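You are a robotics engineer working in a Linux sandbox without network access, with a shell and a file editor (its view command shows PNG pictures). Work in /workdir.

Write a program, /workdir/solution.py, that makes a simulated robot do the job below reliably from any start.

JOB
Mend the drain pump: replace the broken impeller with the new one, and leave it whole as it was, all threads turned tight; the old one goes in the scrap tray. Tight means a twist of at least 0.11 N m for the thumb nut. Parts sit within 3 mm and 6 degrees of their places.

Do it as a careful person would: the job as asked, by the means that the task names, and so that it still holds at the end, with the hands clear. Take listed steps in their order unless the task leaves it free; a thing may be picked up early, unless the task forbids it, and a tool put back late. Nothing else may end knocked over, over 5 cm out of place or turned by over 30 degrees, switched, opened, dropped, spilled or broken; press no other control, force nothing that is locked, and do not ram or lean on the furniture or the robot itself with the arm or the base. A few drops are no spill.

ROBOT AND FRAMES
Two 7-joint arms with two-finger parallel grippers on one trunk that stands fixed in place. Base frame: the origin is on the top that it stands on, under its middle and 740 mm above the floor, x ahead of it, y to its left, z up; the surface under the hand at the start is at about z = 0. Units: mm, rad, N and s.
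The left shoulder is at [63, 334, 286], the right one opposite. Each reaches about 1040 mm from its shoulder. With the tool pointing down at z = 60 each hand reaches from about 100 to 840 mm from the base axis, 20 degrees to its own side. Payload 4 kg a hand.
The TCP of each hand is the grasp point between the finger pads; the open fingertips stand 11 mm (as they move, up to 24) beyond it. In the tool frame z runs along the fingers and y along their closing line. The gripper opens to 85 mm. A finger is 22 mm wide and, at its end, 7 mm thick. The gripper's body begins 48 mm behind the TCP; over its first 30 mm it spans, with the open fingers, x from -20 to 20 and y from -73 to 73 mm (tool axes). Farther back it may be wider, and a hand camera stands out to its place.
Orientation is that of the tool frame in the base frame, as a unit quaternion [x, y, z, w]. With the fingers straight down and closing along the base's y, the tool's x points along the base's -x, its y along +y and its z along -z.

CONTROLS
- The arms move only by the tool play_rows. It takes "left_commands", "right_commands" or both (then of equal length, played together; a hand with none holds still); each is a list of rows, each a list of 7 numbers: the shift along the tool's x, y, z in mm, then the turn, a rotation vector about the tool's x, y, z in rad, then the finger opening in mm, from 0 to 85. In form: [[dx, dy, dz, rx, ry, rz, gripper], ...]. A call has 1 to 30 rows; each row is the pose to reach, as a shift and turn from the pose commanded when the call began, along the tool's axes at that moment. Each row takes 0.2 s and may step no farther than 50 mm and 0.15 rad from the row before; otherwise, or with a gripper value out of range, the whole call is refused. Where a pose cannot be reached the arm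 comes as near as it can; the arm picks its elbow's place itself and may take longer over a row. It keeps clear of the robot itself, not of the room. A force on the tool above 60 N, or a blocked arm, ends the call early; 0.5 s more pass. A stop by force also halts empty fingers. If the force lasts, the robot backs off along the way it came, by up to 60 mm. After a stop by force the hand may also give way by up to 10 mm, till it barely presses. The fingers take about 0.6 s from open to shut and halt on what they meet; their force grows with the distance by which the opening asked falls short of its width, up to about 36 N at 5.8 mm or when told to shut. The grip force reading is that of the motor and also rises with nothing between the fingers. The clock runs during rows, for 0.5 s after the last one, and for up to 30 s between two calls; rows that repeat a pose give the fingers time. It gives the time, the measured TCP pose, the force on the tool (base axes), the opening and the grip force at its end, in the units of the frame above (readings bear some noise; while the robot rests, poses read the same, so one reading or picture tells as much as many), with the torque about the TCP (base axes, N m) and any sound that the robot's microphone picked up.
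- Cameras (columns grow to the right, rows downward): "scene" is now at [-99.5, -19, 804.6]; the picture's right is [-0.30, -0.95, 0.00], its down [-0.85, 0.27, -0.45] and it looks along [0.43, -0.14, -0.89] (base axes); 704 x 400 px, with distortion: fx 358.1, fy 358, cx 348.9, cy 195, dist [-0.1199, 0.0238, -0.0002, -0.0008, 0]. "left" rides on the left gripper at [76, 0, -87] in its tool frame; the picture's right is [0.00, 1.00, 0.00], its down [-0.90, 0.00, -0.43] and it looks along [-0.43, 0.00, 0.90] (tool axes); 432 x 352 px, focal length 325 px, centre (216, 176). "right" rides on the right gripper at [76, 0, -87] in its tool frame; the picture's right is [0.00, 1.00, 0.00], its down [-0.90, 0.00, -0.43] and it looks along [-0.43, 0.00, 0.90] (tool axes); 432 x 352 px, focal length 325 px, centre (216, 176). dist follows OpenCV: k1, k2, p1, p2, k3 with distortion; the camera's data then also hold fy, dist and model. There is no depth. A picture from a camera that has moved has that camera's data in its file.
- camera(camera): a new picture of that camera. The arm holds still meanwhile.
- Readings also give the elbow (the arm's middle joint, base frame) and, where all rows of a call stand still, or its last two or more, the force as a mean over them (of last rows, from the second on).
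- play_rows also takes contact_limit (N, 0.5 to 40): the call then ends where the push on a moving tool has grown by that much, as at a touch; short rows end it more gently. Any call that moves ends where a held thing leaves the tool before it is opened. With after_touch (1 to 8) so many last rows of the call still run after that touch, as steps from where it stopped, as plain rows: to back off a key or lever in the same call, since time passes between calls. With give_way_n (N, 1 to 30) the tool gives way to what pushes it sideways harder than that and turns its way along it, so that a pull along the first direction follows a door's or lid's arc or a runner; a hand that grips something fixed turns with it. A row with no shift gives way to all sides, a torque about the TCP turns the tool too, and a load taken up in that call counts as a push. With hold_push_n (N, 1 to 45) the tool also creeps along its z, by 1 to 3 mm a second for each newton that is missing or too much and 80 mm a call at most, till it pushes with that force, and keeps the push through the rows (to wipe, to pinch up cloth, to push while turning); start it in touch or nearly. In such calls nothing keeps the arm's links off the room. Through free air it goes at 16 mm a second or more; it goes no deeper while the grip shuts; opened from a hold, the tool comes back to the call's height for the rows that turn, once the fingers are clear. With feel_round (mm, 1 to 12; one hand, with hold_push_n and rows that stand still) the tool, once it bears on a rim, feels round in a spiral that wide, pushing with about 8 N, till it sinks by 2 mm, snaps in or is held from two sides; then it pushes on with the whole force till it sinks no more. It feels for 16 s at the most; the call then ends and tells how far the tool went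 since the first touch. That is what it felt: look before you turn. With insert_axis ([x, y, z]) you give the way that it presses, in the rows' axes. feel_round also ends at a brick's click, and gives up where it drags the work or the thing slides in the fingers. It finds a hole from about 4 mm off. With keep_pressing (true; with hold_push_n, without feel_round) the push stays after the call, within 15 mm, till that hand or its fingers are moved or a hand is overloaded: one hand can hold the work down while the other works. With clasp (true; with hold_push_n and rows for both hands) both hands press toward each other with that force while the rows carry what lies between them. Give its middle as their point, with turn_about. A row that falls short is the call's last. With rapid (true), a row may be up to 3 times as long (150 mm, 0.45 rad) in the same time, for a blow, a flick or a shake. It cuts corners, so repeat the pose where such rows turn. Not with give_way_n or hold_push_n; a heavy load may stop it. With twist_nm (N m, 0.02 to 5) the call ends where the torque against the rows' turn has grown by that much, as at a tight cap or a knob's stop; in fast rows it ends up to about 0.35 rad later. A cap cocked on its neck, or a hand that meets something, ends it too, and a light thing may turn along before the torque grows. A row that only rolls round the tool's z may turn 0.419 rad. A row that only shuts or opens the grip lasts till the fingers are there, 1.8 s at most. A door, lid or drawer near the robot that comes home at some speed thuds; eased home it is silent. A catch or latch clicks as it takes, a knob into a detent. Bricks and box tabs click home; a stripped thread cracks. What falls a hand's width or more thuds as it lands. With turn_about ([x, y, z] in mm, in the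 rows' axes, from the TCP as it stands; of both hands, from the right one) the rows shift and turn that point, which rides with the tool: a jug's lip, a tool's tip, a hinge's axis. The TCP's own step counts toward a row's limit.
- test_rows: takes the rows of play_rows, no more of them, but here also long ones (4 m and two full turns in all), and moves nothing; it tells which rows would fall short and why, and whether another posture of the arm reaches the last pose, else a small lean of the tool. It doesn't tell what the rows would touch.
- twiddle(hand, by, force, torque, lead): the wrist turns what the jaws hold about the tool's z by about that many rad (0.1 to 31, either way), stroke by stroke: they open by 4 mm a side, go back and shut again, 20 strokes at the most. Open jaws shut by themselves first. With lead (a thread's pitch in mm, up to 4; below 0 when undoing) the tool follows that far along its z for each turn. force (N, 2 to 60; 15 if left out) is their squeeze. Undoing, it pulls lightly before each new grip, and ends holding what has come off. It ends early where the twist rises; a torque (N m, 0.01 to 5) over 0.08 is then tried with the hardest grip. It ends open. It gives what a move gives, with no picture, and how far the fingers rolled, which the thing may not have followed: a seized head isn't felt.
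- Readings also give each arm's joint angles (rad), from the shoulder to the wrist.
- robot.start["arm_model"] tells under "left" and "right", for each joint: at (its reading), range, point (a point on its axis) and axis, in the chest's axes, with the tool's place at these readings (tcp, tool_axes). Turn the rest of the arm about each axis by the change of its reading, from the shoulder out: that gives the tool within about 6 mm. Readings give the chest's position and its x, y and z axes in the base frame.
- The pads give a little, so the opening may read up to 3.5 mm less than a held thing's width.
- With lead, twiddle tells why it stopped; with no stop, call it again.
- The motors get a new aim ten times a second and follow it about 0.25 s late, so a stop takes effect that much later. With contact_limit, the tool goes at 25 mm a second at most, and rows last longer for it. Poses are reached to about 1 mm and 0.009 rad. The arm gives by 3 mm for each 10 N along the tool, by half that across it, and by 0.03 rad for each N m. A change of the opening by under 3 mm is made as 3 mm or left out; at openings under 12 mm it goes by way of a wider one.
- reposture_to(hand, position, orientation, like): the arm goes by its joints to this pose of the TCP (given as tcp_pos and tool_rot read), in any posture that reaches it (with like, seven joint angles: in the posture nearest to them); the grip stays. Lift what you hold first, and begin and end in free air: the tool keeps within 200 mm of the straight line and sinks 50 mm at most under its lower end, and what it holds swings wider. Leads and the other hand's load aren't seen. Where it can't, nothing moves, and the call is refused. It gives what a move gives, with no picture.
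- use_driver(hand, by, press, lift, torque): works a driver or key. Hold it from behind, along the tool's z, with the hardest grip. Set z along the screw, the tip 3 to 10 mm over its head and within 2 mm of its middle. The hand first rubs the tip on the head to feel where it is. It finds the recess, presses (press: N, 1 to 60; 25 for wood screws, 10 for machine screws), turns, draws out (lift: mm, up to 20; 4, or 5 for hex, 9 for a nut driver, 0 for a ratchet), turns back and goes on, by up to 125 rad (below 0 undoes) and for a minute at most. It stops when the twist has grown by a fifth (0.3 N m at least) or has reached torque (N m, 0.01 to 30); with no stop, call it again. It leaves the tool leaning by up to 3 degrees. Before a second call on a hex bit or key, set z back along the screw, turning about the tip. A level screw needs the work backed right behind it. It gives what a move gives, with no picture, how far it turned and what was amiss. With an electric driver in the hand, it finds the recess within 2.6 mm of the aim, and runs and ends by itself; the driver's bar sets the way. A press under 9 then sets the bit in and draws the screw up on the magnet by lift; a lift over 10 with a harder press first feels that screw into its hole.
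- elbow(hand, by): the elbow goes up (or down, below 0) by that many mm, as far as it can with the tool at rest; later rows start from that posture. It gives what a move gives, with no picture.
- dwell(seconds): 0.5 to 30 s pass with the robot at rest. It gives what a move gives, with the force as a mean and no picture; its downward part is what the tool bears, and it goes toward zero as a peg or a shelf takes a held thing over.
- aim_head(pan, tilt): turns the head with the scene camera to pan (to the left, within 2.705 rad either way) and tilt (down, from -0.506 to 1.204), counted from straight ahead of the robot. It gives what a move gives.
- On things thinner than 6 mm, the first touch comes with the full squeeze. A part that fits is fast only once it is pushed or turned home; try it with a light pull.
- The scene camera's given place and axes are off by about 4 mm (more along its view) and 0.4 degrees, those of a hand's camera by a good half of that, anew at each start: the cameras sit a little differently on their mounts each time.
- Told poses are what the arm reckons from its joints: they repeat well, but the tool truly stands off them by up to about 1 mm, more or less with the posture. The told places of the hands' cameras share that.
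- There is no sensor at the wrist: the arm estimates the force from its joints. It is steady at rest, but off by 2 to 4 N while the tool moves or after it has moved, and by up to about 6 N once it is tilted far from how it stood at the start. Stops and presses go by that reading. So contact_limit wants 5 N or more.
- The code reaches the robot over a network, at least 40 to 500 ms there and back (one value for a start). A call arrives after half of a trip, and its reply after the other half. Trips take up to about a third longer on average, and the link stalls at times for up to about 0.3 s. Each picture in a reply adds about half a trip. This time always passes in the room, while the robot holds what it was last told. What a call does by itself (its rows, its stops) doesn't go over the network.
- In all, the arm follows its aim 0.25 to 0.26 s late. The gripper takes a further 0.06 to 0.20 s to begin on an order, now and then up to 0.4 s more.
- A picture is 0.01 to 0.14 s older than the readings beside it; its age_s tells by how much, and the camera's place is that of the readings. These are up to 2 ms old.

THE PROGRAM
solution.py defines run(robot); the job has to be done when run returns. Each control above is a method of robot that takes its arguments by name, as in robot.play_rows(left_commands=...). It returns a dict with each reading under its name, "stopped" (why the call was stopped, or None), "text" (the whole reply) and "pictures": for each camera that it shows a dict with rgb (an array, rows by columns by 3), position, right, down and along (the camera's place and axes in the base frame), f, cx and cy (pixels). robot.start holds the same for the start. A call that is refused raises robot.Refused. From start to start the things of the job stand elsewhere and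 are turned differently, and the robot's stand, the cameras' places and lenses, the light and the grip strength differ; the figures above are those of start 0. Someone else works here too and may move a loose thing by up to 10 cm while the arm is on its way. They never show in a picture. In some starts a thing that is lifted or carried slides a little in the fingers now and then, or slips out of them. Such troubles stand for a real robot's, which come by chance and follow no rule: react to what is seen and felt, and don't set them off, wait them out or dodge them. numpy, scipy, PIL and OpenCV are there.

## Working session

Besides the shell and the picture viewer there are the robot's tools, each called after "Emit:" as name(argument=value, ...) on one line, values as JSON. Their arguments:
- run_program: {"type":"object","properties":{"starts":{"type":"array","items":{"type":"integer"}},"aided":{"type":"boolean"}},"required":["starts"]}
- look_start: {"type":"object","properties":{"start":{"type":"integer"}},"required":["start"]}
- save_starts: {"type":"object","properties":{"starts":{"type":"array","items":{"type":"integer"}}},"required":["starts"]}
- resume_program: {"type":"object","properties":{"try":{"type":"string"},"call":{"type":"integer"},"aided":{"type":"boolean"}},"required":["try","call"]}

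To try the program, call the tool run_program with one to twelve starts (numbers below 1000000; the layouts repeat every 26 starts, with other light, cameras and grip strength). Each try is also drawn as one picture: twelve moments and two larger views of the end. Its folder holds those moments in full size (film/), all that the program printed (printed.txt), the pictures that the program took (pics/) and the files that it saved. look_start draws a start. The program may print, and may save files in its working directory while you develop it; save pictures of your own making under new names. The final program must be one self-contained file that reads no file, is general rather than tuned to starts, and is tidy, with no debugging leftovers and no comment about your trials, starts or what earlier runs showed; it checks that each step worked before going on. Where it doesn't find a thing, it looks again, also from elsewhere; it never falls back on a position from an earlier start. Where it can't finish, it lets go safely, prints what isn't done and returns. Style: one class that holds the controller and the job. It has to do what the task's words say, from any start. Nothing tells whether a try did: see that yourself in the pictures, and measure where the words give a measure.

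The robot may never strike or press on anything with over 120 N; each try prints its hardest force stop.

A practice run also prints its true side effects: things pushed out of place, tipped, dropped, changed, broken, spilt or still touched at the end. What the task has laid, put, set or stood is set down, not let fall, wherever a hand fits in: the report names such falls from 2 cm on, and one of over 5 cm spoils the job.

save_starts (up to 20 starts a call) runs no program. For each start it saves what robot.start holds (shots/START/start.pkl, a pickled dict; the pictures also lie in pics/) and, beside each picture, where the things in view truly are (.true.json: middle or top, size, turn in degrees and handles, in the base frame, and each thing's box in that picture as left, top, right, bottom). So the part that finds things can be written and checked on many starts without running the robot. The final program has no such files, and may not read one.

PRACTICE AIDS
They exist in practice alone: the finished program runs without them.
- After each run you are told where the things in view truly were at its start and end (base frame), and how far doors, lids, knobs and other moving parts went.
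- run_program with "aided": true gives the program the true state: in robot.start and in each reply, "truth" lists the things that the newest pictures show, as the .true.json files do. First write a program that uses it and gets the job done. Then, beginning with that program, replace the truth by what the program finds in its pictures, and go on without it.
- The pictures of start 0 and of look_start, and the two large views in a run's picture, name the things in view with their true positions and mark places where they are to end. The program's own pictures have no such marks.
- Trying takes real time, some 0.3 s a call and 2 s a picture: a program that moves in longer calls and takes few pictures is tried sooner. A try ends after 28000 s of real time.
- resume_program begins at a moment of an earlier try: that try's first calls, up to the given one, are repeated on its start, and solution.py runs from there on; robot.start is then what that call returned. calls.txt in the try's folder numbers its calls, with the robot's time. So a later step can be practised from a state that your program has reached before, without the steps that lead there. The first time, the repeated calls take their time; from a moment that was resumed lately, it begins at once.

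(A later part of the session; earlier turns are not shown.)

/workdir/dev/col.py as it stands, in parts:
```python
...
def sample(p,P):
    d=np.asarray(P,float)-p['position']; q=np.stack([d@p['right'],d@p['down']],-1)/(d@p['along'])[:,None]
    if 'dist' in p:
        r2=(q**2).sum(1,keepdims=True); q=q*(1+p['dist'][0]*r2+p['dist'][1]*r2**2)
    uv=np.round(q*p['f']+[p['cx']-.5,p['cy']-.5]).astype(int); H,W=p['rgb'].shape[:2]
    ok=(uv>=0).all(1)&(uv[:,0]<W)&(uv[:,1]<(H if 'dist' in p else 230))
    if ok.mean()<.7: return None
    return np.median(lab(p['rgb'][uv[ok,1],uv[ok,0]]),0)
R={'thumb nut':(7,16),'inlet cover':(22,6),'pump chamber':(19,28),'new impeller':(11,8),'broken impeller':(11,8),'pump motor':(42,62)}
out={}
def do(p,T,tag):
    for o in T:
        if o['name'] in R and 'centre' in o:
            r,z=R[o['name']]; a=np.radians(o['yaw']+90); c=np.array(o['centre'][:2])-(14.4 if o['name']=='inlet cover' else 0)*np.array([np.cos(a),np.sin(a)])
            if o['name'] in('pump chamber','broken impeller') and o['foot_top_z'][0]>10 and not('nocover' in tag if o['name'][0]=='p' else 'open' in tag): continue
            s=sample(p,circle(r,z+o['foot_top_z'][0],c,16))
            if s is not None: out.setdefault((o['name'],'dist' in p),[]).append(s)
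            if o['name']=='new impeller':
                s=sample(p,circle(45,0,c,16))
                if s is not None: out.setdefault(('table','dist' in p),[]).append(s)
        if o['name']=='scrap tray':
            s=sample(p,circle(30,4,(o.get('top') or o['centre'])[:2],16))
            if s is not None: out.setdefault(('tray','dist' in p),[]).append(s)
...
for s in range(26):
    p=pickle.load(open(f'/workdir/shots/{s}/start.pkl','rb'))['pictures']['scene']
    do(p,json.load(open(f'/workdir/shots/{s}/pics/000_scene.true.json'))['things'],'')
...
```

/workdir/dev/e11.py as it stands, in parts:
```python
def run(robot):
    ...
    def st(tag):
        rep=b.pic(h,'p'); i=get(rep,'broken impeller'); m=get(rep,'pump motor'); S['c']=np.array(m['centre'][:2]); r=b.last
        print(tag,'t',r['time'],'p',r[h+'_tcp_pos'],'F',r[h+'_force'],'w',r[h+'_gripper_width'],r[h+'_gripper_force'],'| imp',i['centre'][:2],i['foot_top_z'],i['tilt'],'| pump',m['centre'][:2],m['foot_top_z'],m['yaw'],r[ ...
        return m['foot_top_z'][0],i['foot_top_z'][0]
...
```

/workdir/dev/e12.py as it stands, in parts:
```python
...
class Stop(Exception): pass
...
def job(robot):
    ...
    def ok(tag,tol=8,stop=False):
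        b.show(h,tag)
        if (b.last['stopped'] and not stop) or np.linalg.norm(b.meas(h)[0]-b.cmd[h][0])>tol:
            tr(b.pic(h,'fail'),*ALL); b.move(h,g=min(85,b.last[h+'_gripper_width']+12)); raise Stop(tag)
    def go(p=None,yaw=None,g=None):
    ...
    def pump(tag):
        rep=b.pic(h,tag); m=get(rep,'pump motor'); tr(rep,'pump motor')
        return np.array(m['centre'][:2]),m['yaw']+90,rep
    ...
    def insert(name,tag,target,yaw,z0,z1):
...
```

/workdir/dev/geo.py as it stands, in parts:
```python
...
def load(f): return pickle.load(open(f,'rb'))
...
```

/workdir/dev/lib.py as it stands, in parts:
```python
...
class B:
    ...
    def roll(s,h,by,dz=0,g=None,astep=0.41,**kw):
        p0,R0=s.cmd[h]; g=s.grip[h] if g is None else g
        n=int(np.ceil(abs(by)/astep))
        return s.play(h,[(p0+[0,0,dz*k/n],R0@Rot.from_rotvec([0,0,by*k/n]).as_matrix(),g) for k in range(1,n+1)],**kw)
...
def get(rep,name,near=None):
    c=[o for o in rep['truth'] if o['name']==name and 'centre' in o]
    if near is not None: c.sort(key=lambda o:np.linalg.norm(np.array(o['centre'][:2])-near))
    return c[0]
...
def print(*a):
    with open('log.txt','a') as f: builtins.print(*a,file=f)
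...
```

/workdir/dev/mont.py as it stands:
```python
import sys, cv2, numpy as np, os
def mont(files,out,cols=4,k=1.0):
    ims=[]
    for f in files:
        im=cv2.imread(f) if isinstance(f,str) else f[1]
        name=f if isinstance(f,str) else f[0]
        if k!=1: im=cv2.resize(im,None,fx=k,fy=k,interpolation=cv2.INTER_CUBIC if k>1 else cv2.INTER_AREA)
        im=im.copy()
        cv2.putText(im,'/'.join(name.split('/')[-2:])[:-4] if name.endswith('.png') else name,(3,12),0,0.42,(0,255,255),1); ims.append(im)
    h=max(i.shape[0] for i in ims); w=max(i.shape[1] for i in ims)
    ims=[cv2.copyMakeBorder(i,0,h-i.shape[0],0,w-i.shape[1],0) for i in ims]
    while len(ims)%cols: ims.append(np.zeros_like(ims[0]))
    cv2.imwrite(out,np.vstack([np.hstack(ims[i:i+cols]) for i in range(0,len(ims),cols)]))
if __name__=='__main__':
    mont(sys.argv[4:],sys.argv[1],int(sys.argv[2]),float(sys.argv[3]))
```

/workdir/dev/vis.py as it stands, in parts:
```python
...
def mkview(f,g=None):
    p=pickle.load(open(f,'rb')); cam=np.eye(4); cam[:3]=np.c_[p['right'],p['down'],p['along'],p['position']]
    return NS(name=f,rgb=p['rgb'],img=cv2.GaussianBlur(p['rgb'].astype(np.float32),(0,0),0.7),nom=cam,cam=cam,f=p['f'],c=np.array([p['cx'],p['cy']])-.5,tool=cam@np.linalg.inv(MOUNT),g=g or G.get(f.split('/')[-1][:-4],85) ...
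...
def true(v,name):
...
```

```bash
cd /workdir/dev; python - <<'E'
import re,pickle,numpy as np
from vis import *
for run in ('010_start7','010_start33'):
  for l in open(f'../runs/{run}/log.txt'):
    m=re.match(r'(\w+) t \S+ real \d+ p \[([^\]]*)\] d \[([^\]]*)\] yaw (\S+)',l)
    if m:
        try: v=mkview(f'../runs/{run}/{m.group(1)}.pkl')
        except FileNotFoundError: continue
        p=np.array(m.group(2).split(),float); d=np.array(m.group(3).split(),float)
        print('%-12s'%m.group(1),'meas-cmd',d,'camtool-meas',v.tool[:3,3]-p,'camtool-cmd',v.tool[:3,3]-p+d,'yaw',m.group(4))
E
```

```text
held0        meas-cmd [-0.1 -0.3  0.9] camtool-meas [-0.75  0.63 -0.19] camtool-cmd [-0.85  0.33  0.71] yaw 113.0
held0b       meas-cmd [-0.5  1.   0.2] camtool-meas [-0.67 -0.25  0.6 ] camtool-cmd [-1.17  0.75  0.8 ] yaw -126.8
held1        meas-cmd [ 0.2 -0.2  0.9] camtool-meas [-0.71  0.53 -0.16] camtool-cmd [-0.51  0.33  0.74] yaw 122.9
held1b       meas-cmd [-0.3  0.3 -0.9] camtool-meas [-0.79 -0.39  1.05] camtool-cmd [-1.09 -0.09  0.15] yaw -126.8
held2        meas-cmd [-1.   0.2 -0.1] camtool-meas [-0.6   0.32  0.24] camtool-cmd [-1.6   0.52  0.14] yaw 143.0
held2b       meas-cmd [-0.8  0.6 -0.1] camtool-meas [-0.57 -0.18  0.31] camtool-cmd [-1.37  0.42  0.21] yaw -127.1
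cover_held   meas-cmd [ 0.8 -0.1  0.5] camtool-meas [-0.99  0.18 -0.25] camtool-cmd [-0.19  0.08  0.25] yaw -178.7
cover_held2  meas-cmd [ 0.1 -0.5  0.5] camtool-meas [-0.49  0.18  0.36] camtool-cmd [-0.39 -0.32  0.86] yaw 179.9
ch_held      meas-cmd [ 0.4 -1.1  1.5] camtool-meas [-0.94 -0.01  0.25] camtool-cmd [-0.54 -1.11  1.75] yaw -178.7
ch_held2     meas-cmd [ 0.6  0.3 -0.4] camtool-meas [-0.85  0.06  0.48] camtool-cmd [-0.25  0.36  0.08] yaw -179.5
old_grip     meas-cmd [1.7 0.8 0. ] camtool-meas [-0.74  0.22  0.45] camtool-cmd [0.96 1.02 0.45] yaw -179.2
held0        meas-cmd [0.2 0.1 0.3] camtool-meas [-0.63 -0.22  0.54] camtool-cmd [-0.43 -0.12  0.84] yaw 112.7
held0b       meas-cmd [ 0.3  0.3 -0.1] camtool-meas [-0.75 -0.83  0.52] camtool-cmd [-0.45 -0.53  0.42] yaw -126.8
held1        meas-cmd [-0.1  0.5  0.7] camtool-meas [-0.82 -0.37  0.17] camtool-cmd [-0.92  0.13  0.87] yaw 122.9
held1b       meas-cmd [-0.1  1.6  0.3] camtool-meas [-0.7  -1.11  0.47] camtool-cmd [-0.8   0.49  0.77] yaw -126.6
held2        meas-cmd [-0.2 -0.2  0. ] camtool-meas [-0.71 -0.03  0.21] camtool-cmd [-0.91 -0.23  0.21] yaw 142.7
held2b       meas-cmd [-0.2  0.8 -1.3] camtool-meas [-0.81 -0.96  0.78] camtool-cmd [-1.01 -0.16 -0.52] yaw -127.0
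cover_held   meas-cmd [0.3 0.1 0.3] camtool-meas [-0.5  -0.67  0.36] camtool-cmd [-0.2  -0.57  0.66] yaw -179.9
cover_held2  meas-cmd [0.6 0.3 0.1] camtool-meas [-0.84 -0.88 -0.1 ] camtool-cmd [-0.24 -0.58 -0.  ] yaw -179.8
ch_held      meas-cmd [ 0.  -0.4  0.1] camtool-meas [-0.65 -0.45  0.25] camtool-cmd [-0.65 -0.85  0.35] yaw -179.9
ch_held2     meas-cmd [-0.6  1.1  0.1] camtool-meas [-1.3  -0.76 -0.39] camtool-cmd [-1.9   0.34 -0.29] yaw -179.9
old_grip     meas-cmd [-0.1  0.3  0.6] camtool-meas [-0.79 -0.74  0.47] camtool-cmd [-0.89 -0.44  1.07] yaw -179.9
```

```bash
cd /workdir; grep '^mast' runs/011_start7/log.txt | cut -c1-40 | awk '{printf "%s/%s/%s/%s:%s  ", $2,$3,$4,$5,$7} NR%10==0{print ""}'; echo; python dev/mont.py dev/m0.png 2 1.3 runs/007_start{1,13}/head0.png runs/007_start{1,8}/hview.png
```

```text
0/0/40/0:60  0/0/40/90:80  0/0/100/0:45  0/0/100/90:60  0/0/170/0:None  0/0/170/90:40  0/0/250/0:None  0/0/250/90:None  0/0/330/0:None  0/0/330/90:None  
0/45/40/0:65  0/45/40/90:85  0/45/100/0:50  0/45/100/90:65  0/45/170/0:35  0/45/170/90:50  0/45/250/0:None  0/45/250/90:None  0/45/330/0:None  0/45/330/90:None  
0/90/40/0:70  0/90/40/90:80  0/90/100/0:65  0/90/100/90:75  0/90/170/0:None  0/90/170/90:50  0/90/250/0:None  0/90/250/90:None  0/90/330/0:None  0/90/330/90:None  
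60/0/40/90:95  60/0/100/90:70  60/0/170/90:50  60/0/250/90:None  60/0/330/90:None  60/45/40/90:95  60/45/100/90:70  60/45/170/90:55  60/45/250/90:None  60/45/330/90:None  
60/90/40/90:95  60/90/100/90:80  60/90/170/90:70  60/90/250/90:None  60/90/330/90:None  
```

View /workdir/dev/m0.png

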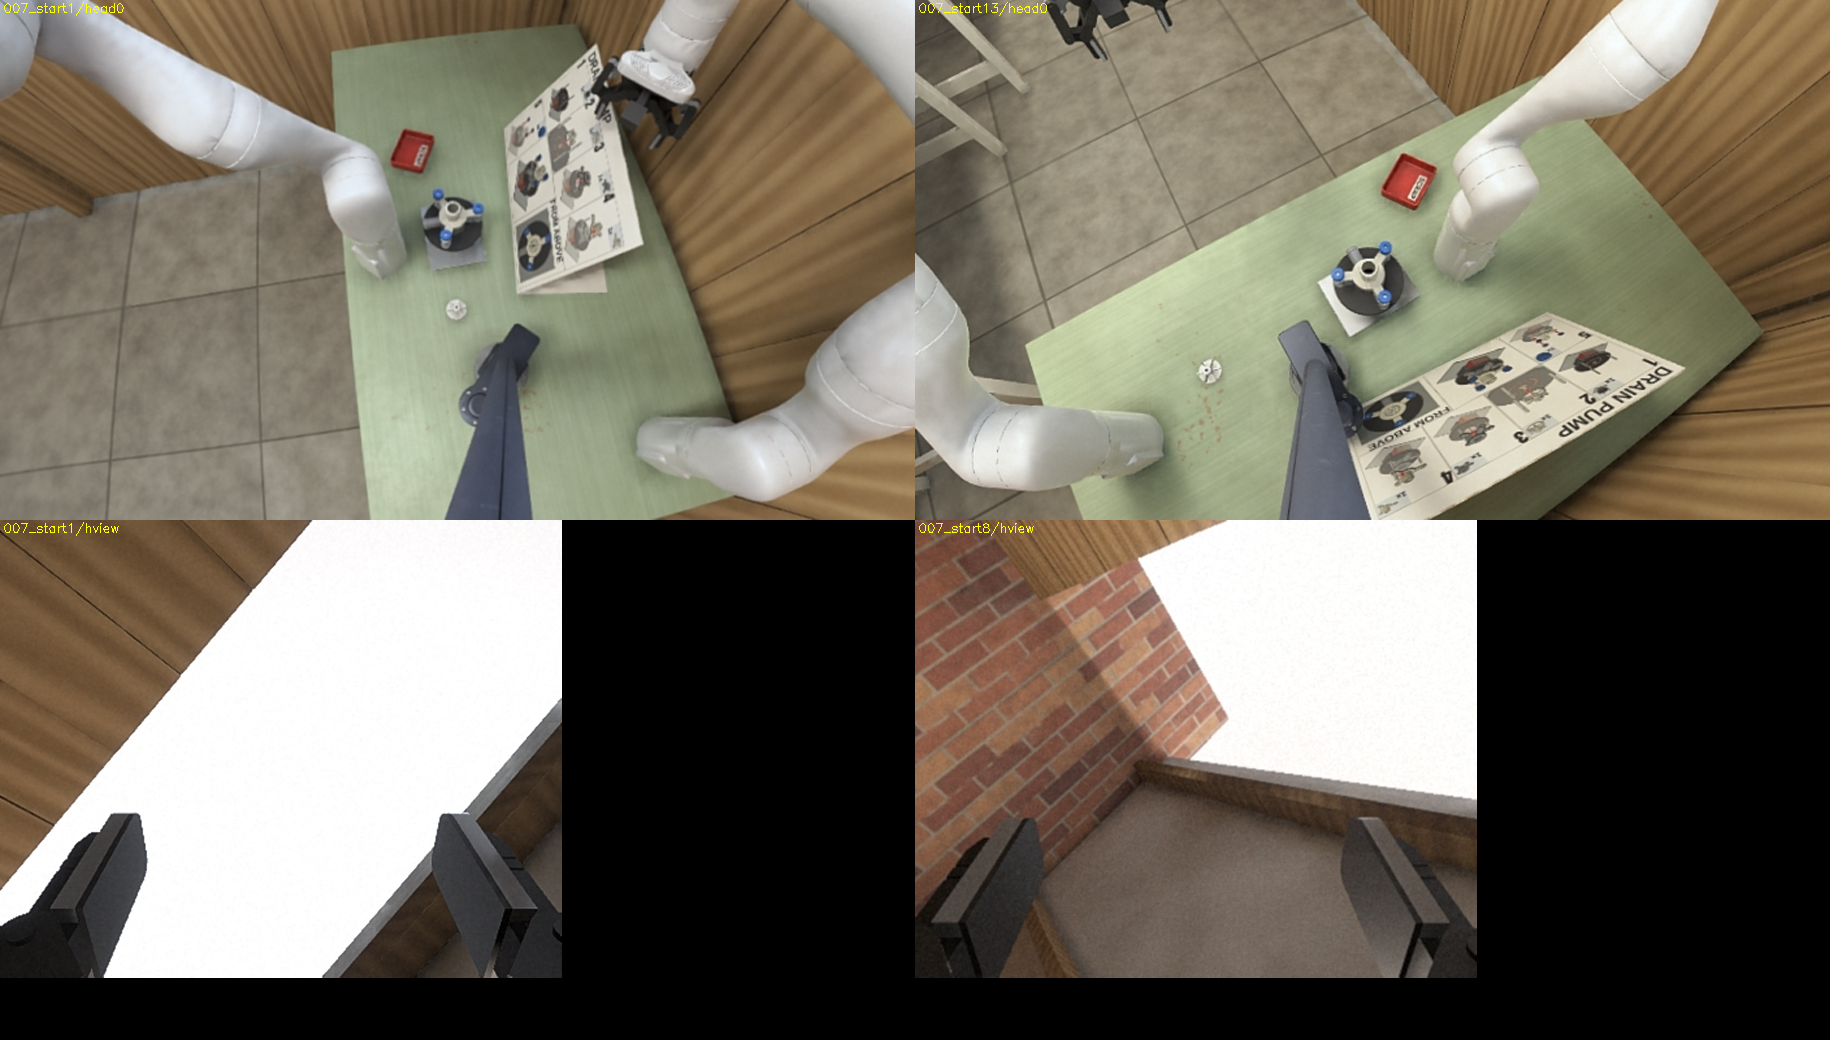

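```bash
mkdir -p /workdir/dev/src; cd /workdir/dev/src; cat > a_head.py <<'E'
"""Mends the drain pump: takes it apart, swaps the impeller and puts it together again.

Poses are 4 x 4 matrices in the base frame (mm, rad). A part's own frame lies in the middle of its
underside, with z up; the pump's x points at the stud opposite the spout.
"""
import re
from types import SimpleNamespace as Record

import cv2
import numpy as np
from numpy.linalg import inv, norm
from scipy.spatial.transform import Rotation

UP = np.array([0.0, 0.0, 1.0])
TURN = 2 * np.pi


def frame(at=(0, 0, 0), turn=(0, 0, 0)):
    """Poses from positions and rotation vectors, either of which may be a stack."""
    at, turn = np.broadcast_arrays(np.array(at, float), np.array(turn, float))
    pose = np.zeros(at.shape[:-1] + (4, 4))
    pose[..., :3, :3] = Rotation.from_rotvec(turn.reshape(-1, 3).copy()).as_matrix().reshape(at.shape + (3,))
    pose[..., :3, 3], pose[..., 3, 3] = at, 1
    return pose


def upright(at=(0, 0, 0), yaw=0.0):
    return frame(at, np.multiply.outer(yaw, UP))


def raised(pose, by):
    return frame(np.multiply.outer(by, UP)) @ pose


def carry(pose, points):
    return points @ np.swapaxes(pose[..., :3, :3], -1, -2) + pose[..., None, :3, 3]


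def rotvec(pose):
    return Rotation.from_matrix(pose[..., :3, :3].reshape(-1, 3, 3)).as_rotvec().reshape(pose.shape[:-2] + (3,))


def yaw_of(pose):
    return np.arctan2(-pose[..., 0, 1], pose[..., 1, 1])


def tilt_of(pose):
    return np.arccos(np.clip(pose[2, 2], -1, 1))


def apart(one, other):
    """The level distance between poses."""
    return norm(one[..., :2, 3] - other[..., :2, 3], axis=-1)


def circle(radius, z, at=(0, 0)):
    angles = np.linspace(0, TURN, 8 * int(2 + radius / 6), endpoint=False)
    return np.c_[at[0] + radius * np.cos(angles), at[1] + radius * np.sin(angles), np.full(len(angles), z)]


def drum(radius, low, high, at=(0, 0)):
    return np.r_[circle(radius, low, at), circle(radius, high, at)]


def bar(near, far, width, low, high, yaw=0.0):
    corners = [(x, y, z) for z in (low, high) for x in (near, far) for y in (-width / 2, width / 2)]
    return carry(upright(yaw=yaw), np.array(corners, float))


def block(low, high, radius=0.0, half=(0, 0), at=(0, 0)):
    """An upright obstacle: a rectangle widened by a radius, between two heights."""
    return frame((*at, (low + high) / 2)), np.array([*half, (high - low) / 2]), radius


# The robot.
SHOULDER = {'left': np.array([60, 330, 285.7]), 'right': np.array([60, -330, 285.7])}
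SIDE = {'left': 1, 'right': -1}
UPPER_ARM, FOREARM, WRIST = 420.8, 314.3, 309.5
DOWN = np.diag([-1.0, 1.0, -1.0, 1.0])
CAMERA = frame((76, 0, -87), (0, -np.radians(25.5), 0)) @ upright(yaw=TURN / 4)
FINGERTIP = (20, 28, 40, 50, 54, 70, 85), (24.1, 23.9, 22.8, 21.1, 20.3, 16.5, 11)
TWISTS = np.radians(np.arange(45, 316, 5))
MAST = [block(0, 150, 58), block(0, 850, 0, (95, 45), (-135, 0))]
HIGH = 420
SHUT = 0

# The things: convex solids and rings to find them by, blocks to keep clear of, and how to hold them.
ARMS = np.radians([0, 115, -115])
STUDS = 50 * np.c_[np.cos(ARMS), np.sin(ARMS)]
STUD_TOP, SHAFT_TOP, THREAD_START, PITCH = 109, 79, 102, 1.0
VANES = [bar(7, 20.1, 1.9, 3, 13, (k + 0.5) * TURN / 6) for k in range(6)]
TRAY_RIM = np.concatenate([circle(9, 26, (x, y)) for x in (-31, 31) for y in (-41, 41)])
PUMP = Record(
    solids=[bar(-59.5, 59.5, 148.6, 10, 10.3), drum(60.6, 54.4, 62), drum(2.6, 62, SHAFT_TOP)]
    + [drum(2.8, 62, 89, at) for at in STUDS]
    + [np.r_[drum(3, 96, 107, at), circle(2, STUD_TOP, at)] for at in STUDS],
    rings=[circle(22.7, 62.9), circle(26.7, 62.9), circle(2.35, SHAFT_TOP)] + [circle(2, STUD_TOP, at) for at in STUDS],
    blocks=[block(0, 55, 2, (60, 75)), block(0, 113, 62), block(0, 127, 17)],
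    core=58, face=62, radius=75, period=TURN)
CHAMBER = Record(
    solids=[drum(26.8, 0, 28), drum(9.9, -60, -25, (0, 14))[:, [2, 0, 1]]]
    + [drum(9.3, 0, 6.4, at) for at in STUDS] + [bar(22, 48, 14.5, 0, 6.4, yaw) for yaw in ARMS],
    rings=[circle(26.8, 28), circle(11.8, 28)] + [circle(3.3, 6.4, at) for at in STUDS],
    blocks=[block(0, 28, 61)],
    core=26, face=22, radius=61, period=TURN,
    width=54, opening=66, tips=19, grips=np.radians([0, 180, 20, 160, 200, -20, 45, 135, 225, -45]))
COVER = Record(
    solids=[drum(27, 0, 6), np.r_[drum(14.2, 6, 36), circle(15.8, 32.3)]]
    + [drum(9.3, 0, 6, at) for at in STUDS] + [bar(22, 48, 14.9, 0, 6, yaw) for yaw in ARMS],
    rings=[circle(14.1, 36), circle(11.3, 36)] + [circle(3.25, 6, at) for at in STUDS],
    blocks=[block(0, 7, 60), block(0, 36, 27)],
    core=26, face=10, radius=60, period=TURN,
    width=30, opening=46, tips=16.5, grips=np.radians(np.arange(0, 360, 15)))
IMPELLER = Record(
    solids=[drum(20.2, 0, 3), drum(6.9, 3, 21)] + VANES,
    rings=[circle(6.9, 21), circle(3.1, 21)] + [vane[4:] for vane in VANES],
    blocks=[block(0, 21, 22)],
    core=19, face=7, radius=21, period=TURN / 6,
    width=40, opening=54, tips=1.0, grips=np.radians(np.arange(0, 360, 60)))
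NUT = Record(
    solids=[drum(10.3, 5, 16)], rings=[circle(3.2, 16)], blocks=[block(0, 16, 12)],
    core=10, face=13, radius=11, period=0,
    width=21, opening=32, tips=4.2, grips=np.radians(np.arange(0, 360, 15)))
TRAY = Record(
    solids=[np.r_[TRAY_RIM, TRAY_RIM * (0.95, 0.95, 0)]], rings=[TRAY_RIM], blocks=[block(0, 27, 3, (40, 50))],
    core=42, face=13, radius=64, period=TURN / 2)
LEAFLET = Record(slope=np.arctan2(193, 265), length=np.hypot(193, 265), width=420)

# How far a fit may move a pose: along x, y, z, and about them.
STANDING = np.array([4, 4, 0.01, 1e-4, 1e-4, 0.1])
FREE = np.array([4, 4, 4, 0.1, 0.1, 0.1])
GOOD_FIT = 0.36

# The top-down map of the table.
CELL = 3
GRID = np.stack(np.meshgrid(np.arange(-600, 1000, CELL), np.arange(-1000, 1000, CELL), [0], indexing='ij'),
                -1)[:, :, 0].astype(float)


E
cat > b_vision.py <<'E'
class PumpRepair:
    """The controller of the two arms and the job that they do."""

    def __init__(self, robot):
        def thing(name, shape, colour, seat=None, place='pump'):
            return Record(name=name, shape=shape, colour=colour, seat=seat, place=place, pose=None, hold=None)

        self.robot = robot
        self.reading = robot.start
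        self.hand = self.main = self.held = None
        self.grip = 85
        self.bias = {hand: np.zeros(3) for hand in SIDE}
        self.lens = {}
        self.pump = thing('pump', PUMP, 'dark', place='table')
        self.tray = thing('scrap tray', TRAY, 'red', place='table')
        self.old = thing('broken impeller', IMPELLER, 'brown', upright((0, 0, 64)))
        self.new = thing('new impeller', IMPELLER, 'pale', upright((0, 0, 64)), 'table')
        self.chamber = thing('pump chamber', CHAMBER, 'grey', upright((0, 0, 62)))
        self.cover = thing('inlet cover', COVER, 'pale', upright((0, 0, 90)))
        self.nuts = [thing('thumb nut', NUT, 'blue', upright((*at, 96))) for at in STUDS]
        self.things = [self.pump, self.tray, self.old, self.new, self.chamber, self.cover, *self.nuts]
        self.leaflet = []
        self.bare = np.zeros(GRID.shape[:2], bool)
        self.table = np.ones(GRID.shape[:2], bool)

    # ------------------------------------------------------------------ pictures

    def look(self, camera=None):
        camera = camera or self.hand
        view = self.develop(self.robot.camera(camera=camera)['pictures'][camera], camera)
        if camera in SIDE:
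            self.bias[camera] = view.tool[:3, 3] - self.reading[camera + '_tcp_pos']
        return view

    def develop(self, picture, camera):
        """Turns a picture into a pinhole view with its edge directions and colour classes."""
        rgb = picture['rgb'].astype(np.float32)
        centre = np.array([picture['cx'], picture['cy']]) - 0.5
        if 'dist' in picture:
            matrix = np.array([[picture['f'], 0, centre[0]], [0, picture['fy'], centre[1]], [0, 0, 1]])
            pinhole = np.array([[picture['f'], 0, centre[0]], [0, picture['f'], centre[1]], [0, 0, 1]])
            rgb = cv2.undistort(rgb, matrix, np.array(picture['dist'], float), None, pinhole)
        told = np.eye(4)
        told[:3] = np.c_[picture['right'], picture['down'], picture['along'], picture['position']]
        image = cv2.GaussianBlur(rgb, (0, 0), 0.7)
        slope = (cv2.Sobel(image, -1, 1, 0) + 1j * cv2.Sobel(image, -1, 0, 1)) / 8
        edges = (slope ** 2).sum(2) / ((abs(slope) ** 2).sum(2) + 16)
        edges = cv2.GaussianBlur(edges.real, (0, 0), 0.9) + 1j * cv2.GaussianBlur(edges.imag, (0, 0), 0.9)
        red, light, blue = np.log(image + 6).transpose(2, 0, 1)
        red, blue = red - light, blue - light
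        green = (red + blue < -0.14) & (red < 0.12) & (blue < -0.08)
        light = light - np.median(light[green] if green.any() else light)
        plain = ~green & (red < 0.2) & (blue - red < 0.15)
        colours = dict(green=green, blue=blue - red > 0.2, red=(red > 0.45) & (blue > -0.45),
                       brown=(red > 0.2) & (red < 0.45) & (blue < -0.28), pale=plain & (light > -0.4),
                       grey=plain & (light > -1.1), dark=plain & (light < -0.35))
        view = Record(image=image, edges=edges, colours=colours, focal=picture['f'], centre=centre, fingers=[],
                      camera=told @ self.lens.get(camera, np.eye(4)),
                      doubt=np.array([0, 0, 0 if camera in self.lens else 4, 0, 0, 0]))
        if camera in SIDE:
            view.tool = told @ inv(CAMERA)
            view.fingers = [carry(view.tool, solid) for solid in self.fingers(self.reading[camera + '_gripper_width'])]
        return view

    @staticmethod
    def fingers(width):
        """Convex solids that cover the fingers and their links, in the tool frame."""
        tip, inner = np.interp(width, *FINGERTIP), width / 2
        pad = (inner - 1, tip + 1), (inner + 8, tip + 1), (inner - 1, tip - 45), (inner + 24, tip - 45)
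        link = (inner + 3, tip - 40), (inner + 24, tip - 40), (inner + 3, -62), (75, -62), (62, tip - 55)
        return [np.array([(x, side * y, z) for x in (-half, half) for y, z in section])
                for side in (1, -1) for half, section in ((12, pad), (20, link))]

    @staticmethod
    def project(view, points, camera=None):
        camera = view.camera if camera is None else camera
        local = (points - camera[:3, 3]) @ camera[:3, :3]
        return view.focal * local[..., :2] / np.maximum(local[..., 2:], 5) + view.centre

    @staticmethod
    def sample(image, pixels, outside=0):
        column, row = np.moveaxis(np.round(pixels).astype(int), -1, 0)
        inside = (column > 1) & (row > 1) & (column < image.shape[1] - 2) & (row < image.shape[0] - 2)
        return np.where(inside, image[row * inside, column * inside], outside)

    # ------------------------------------------------------------------ fitting outlines

    def pose_of(self, part):
        if part.place == 'pump':
            return self.pump.pose @ part.seat
        return self.tool() @ part.hold if part.place == 'hand' else part.pose

    def body(self, part, what):
        """A thing's solids or rings in its own frame; the pump's include those of the parts on it."""
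        own = list(getattr(part.shape, what))
        if part is self.pump:
            own += [carry(other.seat, piece) for other in self.things if other.place == 'pump'
                    for piece in getattr(other.shape, what)]
        return own

    def heights(self, view, part, pose):
        """For each pixel, the top of the highest known solid in it."""
        solids = [carry(pose, solid) for solid in self.body(part, 'solids')]
        for other in self.things:
            counted = other is part or (other.place == 'pump' and part is self.pump)
            if not counted and other is not self.tray and self.pose_of(other) is not None:
                solids += [carry(self.pose_of(other), solid) for solid in other.shape.solids]
        layers = sorted(((solid[:, 2].max(), solid) for solid in solids), key=lambda layer: layer[0])
        heights = np.full(view.image.shape[:2], -50, np.float32)
        for top, solid in layers + [(999, finger) for finger in view.fingers]:
            hull = cv2.convexHull(np.round(16 * self.project(view, solid).clip(-4000, 4000)).astype(np.int32))
            cv2.fillConvexPoly(heights, hull, float(top), shift=4)
        return heights

    def outline(self, view, part, pose, only_round=False):
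        """Points on the thing's visible edges, in its own frame, with the edges' normals in the picture."""
        heights = self.heights(view, part, pose)
        points, normals = [np.zeros((0, 3))], [np.zeros((0, 2))]
        for what, step_down in (('solids', 0.3), ('rings', -0.3)):
            for piece in self.body(part, what):
                radii = norm(piece[:, :2], axis=1)
                if only_round and (len(piece) <= 8 or np.ptp(radii) > 2):
                    continue
                placed = carry(pose, piece)
                top, pixels = placed[:, 2].max(), self.project(view, placed)
                first = cv2.convexHull(pixels.astype(np.float32), returnPoints=False)[:, 0]
                second = np.roll(first, -1)
                sides = pixels[second] - pixels[first]
                lengths = norm(sides, axis=1) + 1e-9
                ends = np.cumsum(lengths)
                along = np.linspace(0, ends[-1], int(np.clip(ends[-1] / 2.5, 10, 400)), endpoint=False)
                side = np.searchsorted(ends, along, 'right')
                back = ((ends[side] - along) / lengths[side])[:, None]
                spots = pixels[second[side]] - back * sides[side]
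                outward = sides[side][:, ::-1] * (1, -1) / lengths[side, None]
                seen = ((self.sample(heights, spots - 2.5 * outward, 999) < top + 0.3)
                        & (self.sample(heights, spots + 2.5 * outward, 999) < top - step_down))
                points.append((back * piece[first[side]] + (1 - back) * piece[second[side]])[seen])
                normals.append(outward[seen])
        return np.concatenate(points), np.concatenate(normals)

    def slide(self, view, part, pose, reach, only_round=False):
        """The level shift of the pose that lays the outline best along the picture's edges, and its score."""
        points, normals = self.outline(view, part, pose, only_round)
        step = 2 * norm(pose[:3, 3] + part.shape.face * UP - view.camera[:3, 3]) / view.focal
        steps = step * np.arange(-np.ceil(reach / step), np.ceil(reach / step) + 1)
        shifts = np.stack(np.meshgrid(steps, steps, [0]), -1).reshape(-1, 3)
        edges = self.sample(view.edges, self.project(view, carry(pose, points) + shifts[:, None]))
        scores = (edges @ (normals @ (1, -1j)) ** 2).real / (len(points) + 15)
        return frame(shifts[scores.argmax()]) @ pose, scores.max()

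    def edge_marks(self, view, part, pose, reach):
        """The outline's points, and where along its normals the picture's edges really lie."""
        points, normals = self.outline(view, part, pose)
        if not len(points):
            return points, normals, np.zeros(0), np.zeros(0)
        pixels = self.project(view, carry(pose, points))
        steps = np.arange(-reach - 1, reach + 1.01, 0.5)
        probes = (pixels[:, None] + steps[:, None] * normals[:, None]).astype(np.float32)
        profile = cv2.remap(view.image, probes, None, cv2.INTER_LINEAR, borderMode=cv2.BORDER_REPLICATE)
        slope = norm(profile[:, 2:] - profile[:, :-2], axis=2)
        before, here, after = slope[:, :-2], slope[:, 1:-1], slope[:, 2:]
        merit = here * (here >= before) * (here >= after) * np.exp(-(steps[2:-2] / reach) ** 2)
        best = np.arange(len(points)), merit.argmax(1)
        bend = np.minimum(before[best] - 2 * here[best] + after[best], -1e-3)
        offsets = steps[2:-2][best[1]] + np.clip(0.25 * (before[best] - after[best]) / bend, -0.5, 0.5)
        return points, normals, (pixels * normals).sum(1) + offsets, np.minimum(here[best] / 20, 1) * merit.any(1)

    def fit(self, views, part, guess, spread, starts=None):
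        """Refines a pose on the edges of one or more views; gives it and the correction of their camera."""
        scale, change = np.r_[spread, views[0].doubt], np.zeros(12)

        def moved(change):
            shift, turn, lens_shift, lens_turn = (change * scale).reshape(4, 3)
            return frame(guess[:3, 3] + shift, turn) @ frame(-guess[:3, 3]) @ guess, frame(lens_shift, lens_turn)

        def misfit(change):
            pose, lens = moved(change)
            return np.concatenate([
                weights * ((self.project(view, carry(pose, points), view.camera @ lens) * normals).sum(1) - targets)
                for view, (points, normals, targets, weights) in zip(views, marks)])

        for reach in (4, 3, 2, 1.5, 1.5):
            pose, lens = moved(change)
            marks = [self.edge_marks(Record(**{**vars(view), 'camera': view.camera @ lens}), part, start, reach)
                     for view, start in zip(views, starts or [pose] * len(views))]
            errors = misfit(change)
            slopes = np.stack([misfit(change + nudge) - errors for nudge in 1e-3 * np.eye(12)], 1) / 1e-3
            step = np.zeros(12)
            for softness in (20 if starts else 2, 1, 0.5, 0.3, 0.3):
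                trust = slopes.T / (1 + ((errors + slopes @ step) / (softness * reach)) ** 2)
                step = -np.linalg.solve(trust @ slopes + 4 * np.eye(12), trust @ errors + 4 * change)
            change, starts = change + step, None
        return moved(change)

    def match(self, view, part, guess, reach=5, spin=False, spread=STANDING):
        """The pose near the guess (with spin, at any yaw) that fits the picture best, and how well it does."""
        pose = guess
        if part is not self.tray:
            pose, reach = self.slide(view, part, guess, reach, only_round=spin)[0], 1
        if spin or part is self.tray:
            yaws = np.arange(0, part.shape.period, 2.6 / part.shape.radius) if spin and part.shape.period else [0]
            pose = max((self.slide(view, part, pose @ upright(yaw=yaw), reach) for yaw in yaws),
                       key=lambda found: found[1])[0]
        pose, lens = self.fit([view], part, pose, spread)
        return pose, self.slide(Record(**{**vars(view), 'camera': view.camera @ lens}), part, pose, 0)[1]

    # ------------------------------------------------------------------ finding things

    def from_above(self, view, colour, height):
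        """A colour class of the view, laid out on the map as if it lay at that height."""
        return self.sample(view.colours[colour], self.project(view, GRID + height * UP))

    def hints(self, view, part):
        """Places on the table where the view shows a patch of the thing's colour and size."""
        def mean_within(radius):
            disc = cv2.getStructuringElement(cv2.MORPH_ELLIPSE, (2 * int(radius / CELL) + 1,) * 2)
            return cv2.filter2D(patch, -1, disc / np.float32(disc.sum()))

        patch = self.from_above(view, part.colour, part.shape.face).astype(np.float32)
        response = (mean_within(part.shape.core) - mean_within(2 * part.shape.core + 5)) * self.table
        found = []
        while response.max() > 0.12 and len(found) < 6:
            at = GRID[np.unravel_index(response.argmax(), response.shape)]
            response[norm(GRID - at, axis=2) < 1.2 * part.shape.core + 8] = 0
            found.append(upright(at))
        return [hint for hint in found if not self.taken(part, hint)]

    def taken(self, part, pose):
        """Whether a place is that of the pump or of another thing that looks the same."""
        return any(other is not part and other.place == 'table' and other.pose is not None
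                   and apart(pose, other.pose) < other.shape.core + 5
                   for other in self.things if other is self.pump or other.colour == part.colour)

    def recognise(self, view, part):
        """Finds a thing that stands on the table, where it was last seen or else anywhere in the view."""
        if part.pose is not None:
            pose, score = self.match(view, part, part.pose, 10)
            if score > GOOD_FIT + 0.12 and self.coloured(view, part, pose):
                part.pose = pose
                return True
        found = [self.match(view, part, hint, 6 + part.shape.core / 4, spin=True) for hint in self.hints(view, part)]
        found = [(pose, score) for pose, score in found if score > GOOD_FIT and self.coloured(view, part, pose)]
        if found:
            part.pose = max(found, key=lambda candidate: candidate[1])[0]
        return bool(found)

    def coloured(self, view, part, pose):
        face = carry(pose, circle(0.7 * part.shape.core, part.shape.face))
        return self.sample(view.colours[part.colour], self.project(view, face)).mean() > 0.3

    def find_leaflet(self, views):
        """Fits the leaning board: pale just inside its border and not just outside."""
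        def border(margin):
            across, upward = LEAFLET.width / 2 + margin, np.linspace(0, LEAFLET.length, 12)
            flat = [(side * across, up) for side in (-1, 1) for up in upward[1:-1]]
            flat += [(y, up) for y in np.linspace(-190, 190, 14) for up in (-margin, LEAFLET.length + margin)]
            return np.array([(up * np.sin(LEAFLET.slope), y, up * np.cos(LEAFLET.slope)) for y, up in flat])

        def best(around, reach, step, yaws, margin):
            steps = np.arange(-reach, reach + 1, step)
            shifts = np.stack(np.meshgrid(steps, steps, [0]), -1).reshape(-1, 3)
            poses = np.concatenate([around @ upright(shifts, yaw) for yaw in yaws])
            scores = 0
            for view in views:
                inner, outer = (self.sample(view.colours['pale'], self.project(view, carry(poses, border(side))))
                                for side in (-margin, margin))
                scores = np.maximum(scores, (inner & ~outer).mean(1))
            return poses[scores.argmax()], scores.max()

        pose, _ = best(self.pump.pose @ frame((240, 0, 0)), 240, 12, np.radians(np.arange(-40, 41, 4)), 10)
        pose, score = best(pose, 15, 3, np.radians(np.arange(-4, 5)), 4)
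        if score > 0.3:
            board = pose @ frame(turn=(0, LEAFLET.slope, 0)) @ frame(LEAFLET.length / 2 * UP)
            prop, half, radius = block(0, 150, 10, (45, LEAFLET.width / 2), (150, 0))
            self.leaflet = [(board, np.array([0, LEAFLET.width / 2, LEAFLET.length / 2 + 10]), 12),
                            (pose @ prop, half, radius)]

    def map_table(self, views):
        """Marks where the table lies, and where it was seen to be bare."""
        for view in views:
            self.bare |= self.from_above(view, 'green', 0).astype(bool)
        bare = cv2.morphologyEx(self.bare.astype(np.uint8), cv2.MORPH_CLOSE, np.ones((3, 3)))
        wide = cv2.morphologyEx(bare, cv2.MORPH_OPEN, np.ones((17, 17)))
        if not wide.any():
            raise RuntimeError('the table is not to be seen')
        self.table = cv2.fillConvexPoly(np.zeros_like(wide), cv2.convexHull(cv2.findNonZero(wide)), 1) > 0
        self.bare = (bare > 0) & self.table

E
cat > /workdir/dev/tv.py <<'E'
import sys,time,pickle,json,glob,numpy as np,cv2
sys.path.insert(0,'/workdir/dev')
from mont import mont
np.set_printoptions(suppress=True,precision=2,linewidth=200)
import os
src=''.join(open(f).read() for f in sorted(glob.glob('/workdir/dev/src/[a-h]_*.py')))
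exec(compile(src,'sol','exec'))
def tpose(o):
    a=np.radians(o['yaw']+90); c=np.array((o.get('centre') or o['top'])[:2])
    if o['name']=='inlet cover': c=c-14.4*np.array([np.cos(a),np.sin(a)])
    return upright((*c,o['foot_top_z'][0] if 'foot_top_z' in o else 0),a)
def tr(T,name): return [tpose(o) for o in T if o['name']==name and ('centre' in o or 'top' in o)]
def err(P,Q,period=2*np.pi): 
    period=period or 1e-9
    return np.r_[P[:3,3]-Q[:3,3],np.degrees((yaw_of(P)-yaw_of(Q)+period/2)%period-period/2)]
def draw(j,v,parts,k=2):
    im=cv2.resize(v.image[...,::-1].clip(0,255).astype(np.uint8),None,fx=k,fy=k,interpolation=cv2.INTER_CUBIC)
    for p,T in parts:
        pts,n,t,w=j.edge_marks(v,p,T,2)
        if not len(pts): continue
        uv=j.project(v,carry(T,pts)); o=t-(uv*n).sum(1)
        for q,a,b in zip(uv,o,w): cv2.circle(im,tuple(np.round(((q+.5)*k-.5)*16).astype(int)),int(7*k),(0,255,0) if abs(a)<.7 and b>.25 else (0,0,255),-1,cv2.LINE_AA,4)
    return im
E
cd /workdir/dev; cat > t1.py <<'E'
from tv import *
ims=[]
for s in range(26):
    st=pickle.load(open(f'/workdir/shots/{s}/start.pkl','rb')); T=json.load(open(f'/workdir/shots/{s}/pics/000_scene.true.json'))['things']
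    j=PumpRepair(Record(start=st)); t=time.time()
    v=j.develop(st['pictures']['scene'],'scene'); vs=[v]
    if os.path.exists(f'/workdir/runs/007_start{s}/head0.pkl'): vs.append(j.develop(pickle.load(open(f'/workdir/runs/007_start{s}/head0.pkl','rb')),'scene'))
    j.map_table(vs); line=f'{s:2d} '
    po=j.pose_of; j.pose_of=lambda p: None if p.place=='pump' and j.pump.pose is None else po(p)
    for p,n in((j.pump,'pump chamber'),(j.new,'new impeller'),(j.tray,'scrap tray')):
        H=j.hints(v,p); F=[j.match(v,p,h,6+p.shape.core/4,spin=True) for h in H]; Q=tr(T,n)
        good=[f for f in F if Q and apart(f[0],Q[0])<12]; bad=[f[1] for f in F if not(Q and apart(f[0],Q[0])<12) and j.coloured(v,p,f[0])]
        if good: 
            g=max(good,key=lambda f:f[1]); p.pose=g[0]; e=err(g[0],Q[0],p.shape.period); line+='| %s %.2f %d (%.0f %.0f %.0f) bad %.2f '%(n[:4],g[1],j.coloured(v,p,g[0]),e[0],e[1],e[3],max(bad+[0]))
        else: line+='| %s -- %d bad %.2f '%(n[:4],len(Q),max(bad+[0]))
    if j.pump.pose is not None:
        j.find_leaflet(vs); Q=tr(T,'leaflet')
        if j.leaflet and Q: line+='| leaf '+str(err(j.leaflet[0][0],Q[0]))
        elif j.leaflet: line+='| leaf at '+str(j.leaflet[0][0][:2,3])
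    print(line,'%.1fs'%(time.time()-t),flush=True)
    if s in(1,8,13,19):
        im=draw(j,v,[(p,p.pose) for p in(j.pump,j.new,j.tray) if p.pose is not None],1)
        if j.leaflet:
            c=carry(j.leaflet[0][0],np.array([[0,210,164],[0,-210,164],[0,-210,-164],[0,210,-164.]])); cv2.polylines(im,[j.project(v,c).astype(np.int32)],True,(255,0,255))
        m=np.zeros_like(im)
        for k,c in dict(green=(0,120,0),grey=(110,110,110),dark=(60,60,60),pale=(255,255,255),brown=(0,70,130),red=(0,0,255),blue=(255,0,0)).items(): m[v.colours[k]]=c
        ims+=[(str(s),im),('',m)]
mont(ims,'m0.png',2)
E
python t1.py
```

```text
 0 | pump 0.59 1 (-3 6 -0) bad 0.17 | new  0.04 1 (-2 7 -3) bad 0.10 | scra 0.78 1 (-3 6 0) bad 0.27 | leaf [-38.64   7.62 132.5   -1.07] 11.0s
 1 | pump 0.51 1 (-9 -7 0) bad 0.21 | new  0.01 1 (-7 -7 -2) bad 0.11 | scra -- 2 bad 0.72 | leaf [ -0.99   3.09 132.5    0.04] 9.7s
 2 | pump -- 1 bad 0.22 | new  0.07 1 (-9 4 23) bad 0.05 | scra 0.79 1 (-3 -0 0) bad 0.21  9.3s
 3 | pump 0.61 1 (4 -7 -0) bad 0.17 | new  0.15 1 (3 -5 1) bad 0.16 | scra 0.79 1 (4 -7 -1) bad 0.22 | leaf [-30.88  -0.1  132.5   -1.16] 10.3s
 4 | pump 0.58 1 (-2 -2 0) bad 0.16 | new  0.15 1 (-1 -1 5) bad 0.08 | scra 0.80 1 (-5 -2 1) bad 0.65 | leaf [-41.59  18.53 132.5   -0.6 ] 11.8s
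 5 | pump 0.55 1 (0 -9 0) bad 0.14 | new  0.13 1 (3 -10 -0) bad 0.11 | scra 0.82 1 (-3 -8 0) bad 0.27 | leaf [  4.48 -12.56 132.5   -0.65] 11.8s
 6 | pump 0.48 1 (1 -0 -0) bad 0.14 | new  0.00 1 (-2 5 16) bad 0.13 | scra 0.74 1 (1 -0 2) bad 0.65 | leaf [  7.68  -1.72 132.5   -0.09] 11.6s
 7 | pump 0.59 1 (2 -4 -0) bad 0.20 | new  -0.03 1 (4 -5 -3) bad 0.09 | scra 0.76 1 (2 -7 0) bad 0.26 | leaf [  3.    -8.14 132.5   -1.33] 11.9s
 8 | pump 0.55 1 (-4 -5 -0) bad 0.19 | new  0.03 1 (-2 -4 2) bad 0.14 | scra -- 1 bad 0.00 | leaf [ -2.11  -1.   132.5    0.77] 10.8s
 9 | pump 0.55 1 (1 -1 0) bad 0.15 | new  -0.02 1 (3 9 -29) bad 0.13 | scra 0.75 1 (-0 1 0) bad 0.35 | leaf [-33.76   2.43 132.5   -0.9 ] 10.4s
10 | pump 0.50 1 (-3 2 0) bad 0.21 | new  -0.01 1 (10 -1 -30) bad 0.08 | scra 0.25 0 (-0 -8 21) bad 0.00 | leaf [  8.26   9.15 132.5    1.21] 11.5s
11 | pump 0.62 1 (-7 -5 -1) bad 0.18 | new  0.08 1 (-8 -3 -3) bad 0.10 | scra 0.72 1 (-8 -7 -0) bad 0.43 | leaf [  0.18  -2.16 132.5   -0.68] 10.3s
12 | pump -- 1 bad 0.18 | new  0.03 1 (-1 1 12) bad 0.11 | scra 0.60 1 (-4 0 -0) bad 0.00  9.3s
13 | pump 0.59 1 (3 -0 -0) bad 0.09 | new  0.06 1 (4 -0 -1) bad 0.12 | scra 0.78 1 (2 -2 -0) bad 0.62 | leaf at [-150.48 -192.1 ] 11.7s
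14 | pump 0.52 1 (5 -0 0) bad 0.18 | new  -- 1 bad 0.14 | scra 0.69 1 (5 -3 -0) bad 0.34 | leaf [ 11.33   8.56 132.5    0.25] 11.6s
15 | pump 0.60 1 (-4 -5 -0) bad 0.16 | new  -- 1 bad 0.09 | scra 0.82 1 (-3 -6 1) bad 0.41 | leaf [-46.65  -3.72 132.5   -0.02] 11.8s
16 | pump 0.55 1 (5 6 0) bad 0.17 | new  -0.00 1 (4 6 -4) bad 0.12 | scra 0.79 1 (3 9 1) bad 0.31 | leaf [-29.45   6.3  132.5   -1.64] 11.6s
17 | pump 0.54 1 (4 -9 -0) bad 0.16 | new  0.04 1 (5 -8 -4) bad 0.08 | scra -- 1 bad 0.00 | leaf [-25.66  19.02 132.5   -0.05] 9.6s
18 | pump 0.54 1 (-6 1 -0) bad 0.19 | new  -0.03 1 (-6 1 -0) bad 0.06 | scra 0.41 1 (-9 -1 -2) bad 0.27 | leaf [ -0.32   7.33 132.5   -0.03] 9.6s
19 | pump -- 1 bad 0.15 | new  -- 1 bad 0.10 | scra 0.73 1 (-2 1 0) bad 0.64  9.3s
20 | pump 0.53 1 (-4 -2 0) bad 0.11 | new  0.18 1 (-4 -3 1) bad 0.13 | scra 0.80 1 (-5 -1 1) bad 0.33 | leaf at [-183.63  194.97] 10.6s
21 | pump 0.59 1 (2 -7 -0) bad 0.19 | new  0.13 1 (2 -6 -4) bad 0.11 | scra 0.78 1 (0 -8 1) bad 0.62 | leaf [ 10.55   0.22 132.5   -0.03] 11.1s
22 | pump 0.53 1 (5 -1 0) bad 0.16 | new  -- 1 bad 0.07 | scra 0.74 1 (4 -1 -1) bad 0.59 | leaf [-26.19  24.86 132.5    0.21] 11.4s
23 | pump 0.49 1 (2 0 -0) bad 0.15 | new  -- 1 bad 0.08 | scra 0.79 1 (-2 1 0) bad 0.43 | leaf [-24.77 -27.29 132.5   -1.07] 10.5s
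24 | pump 0.56 1 (7 3 0) bad 0.20 | new  0.09 1 (7 3 -3) bad 0.05 | scra 0.75 1 (8 3 -0) bad 0.00 | leaf [-28.34  20.94 132.5   -0.87] 9.6s
25 | pump 0.50 1 (2 2 -0) bad 0.20 | new  0.05 1 (1 2 8) bad 0.14 | scra 0.72 1 (0 2 -1) bad 0.47 | leaf [-29.78  22.93 132.5   -0.17] 10.1s
```

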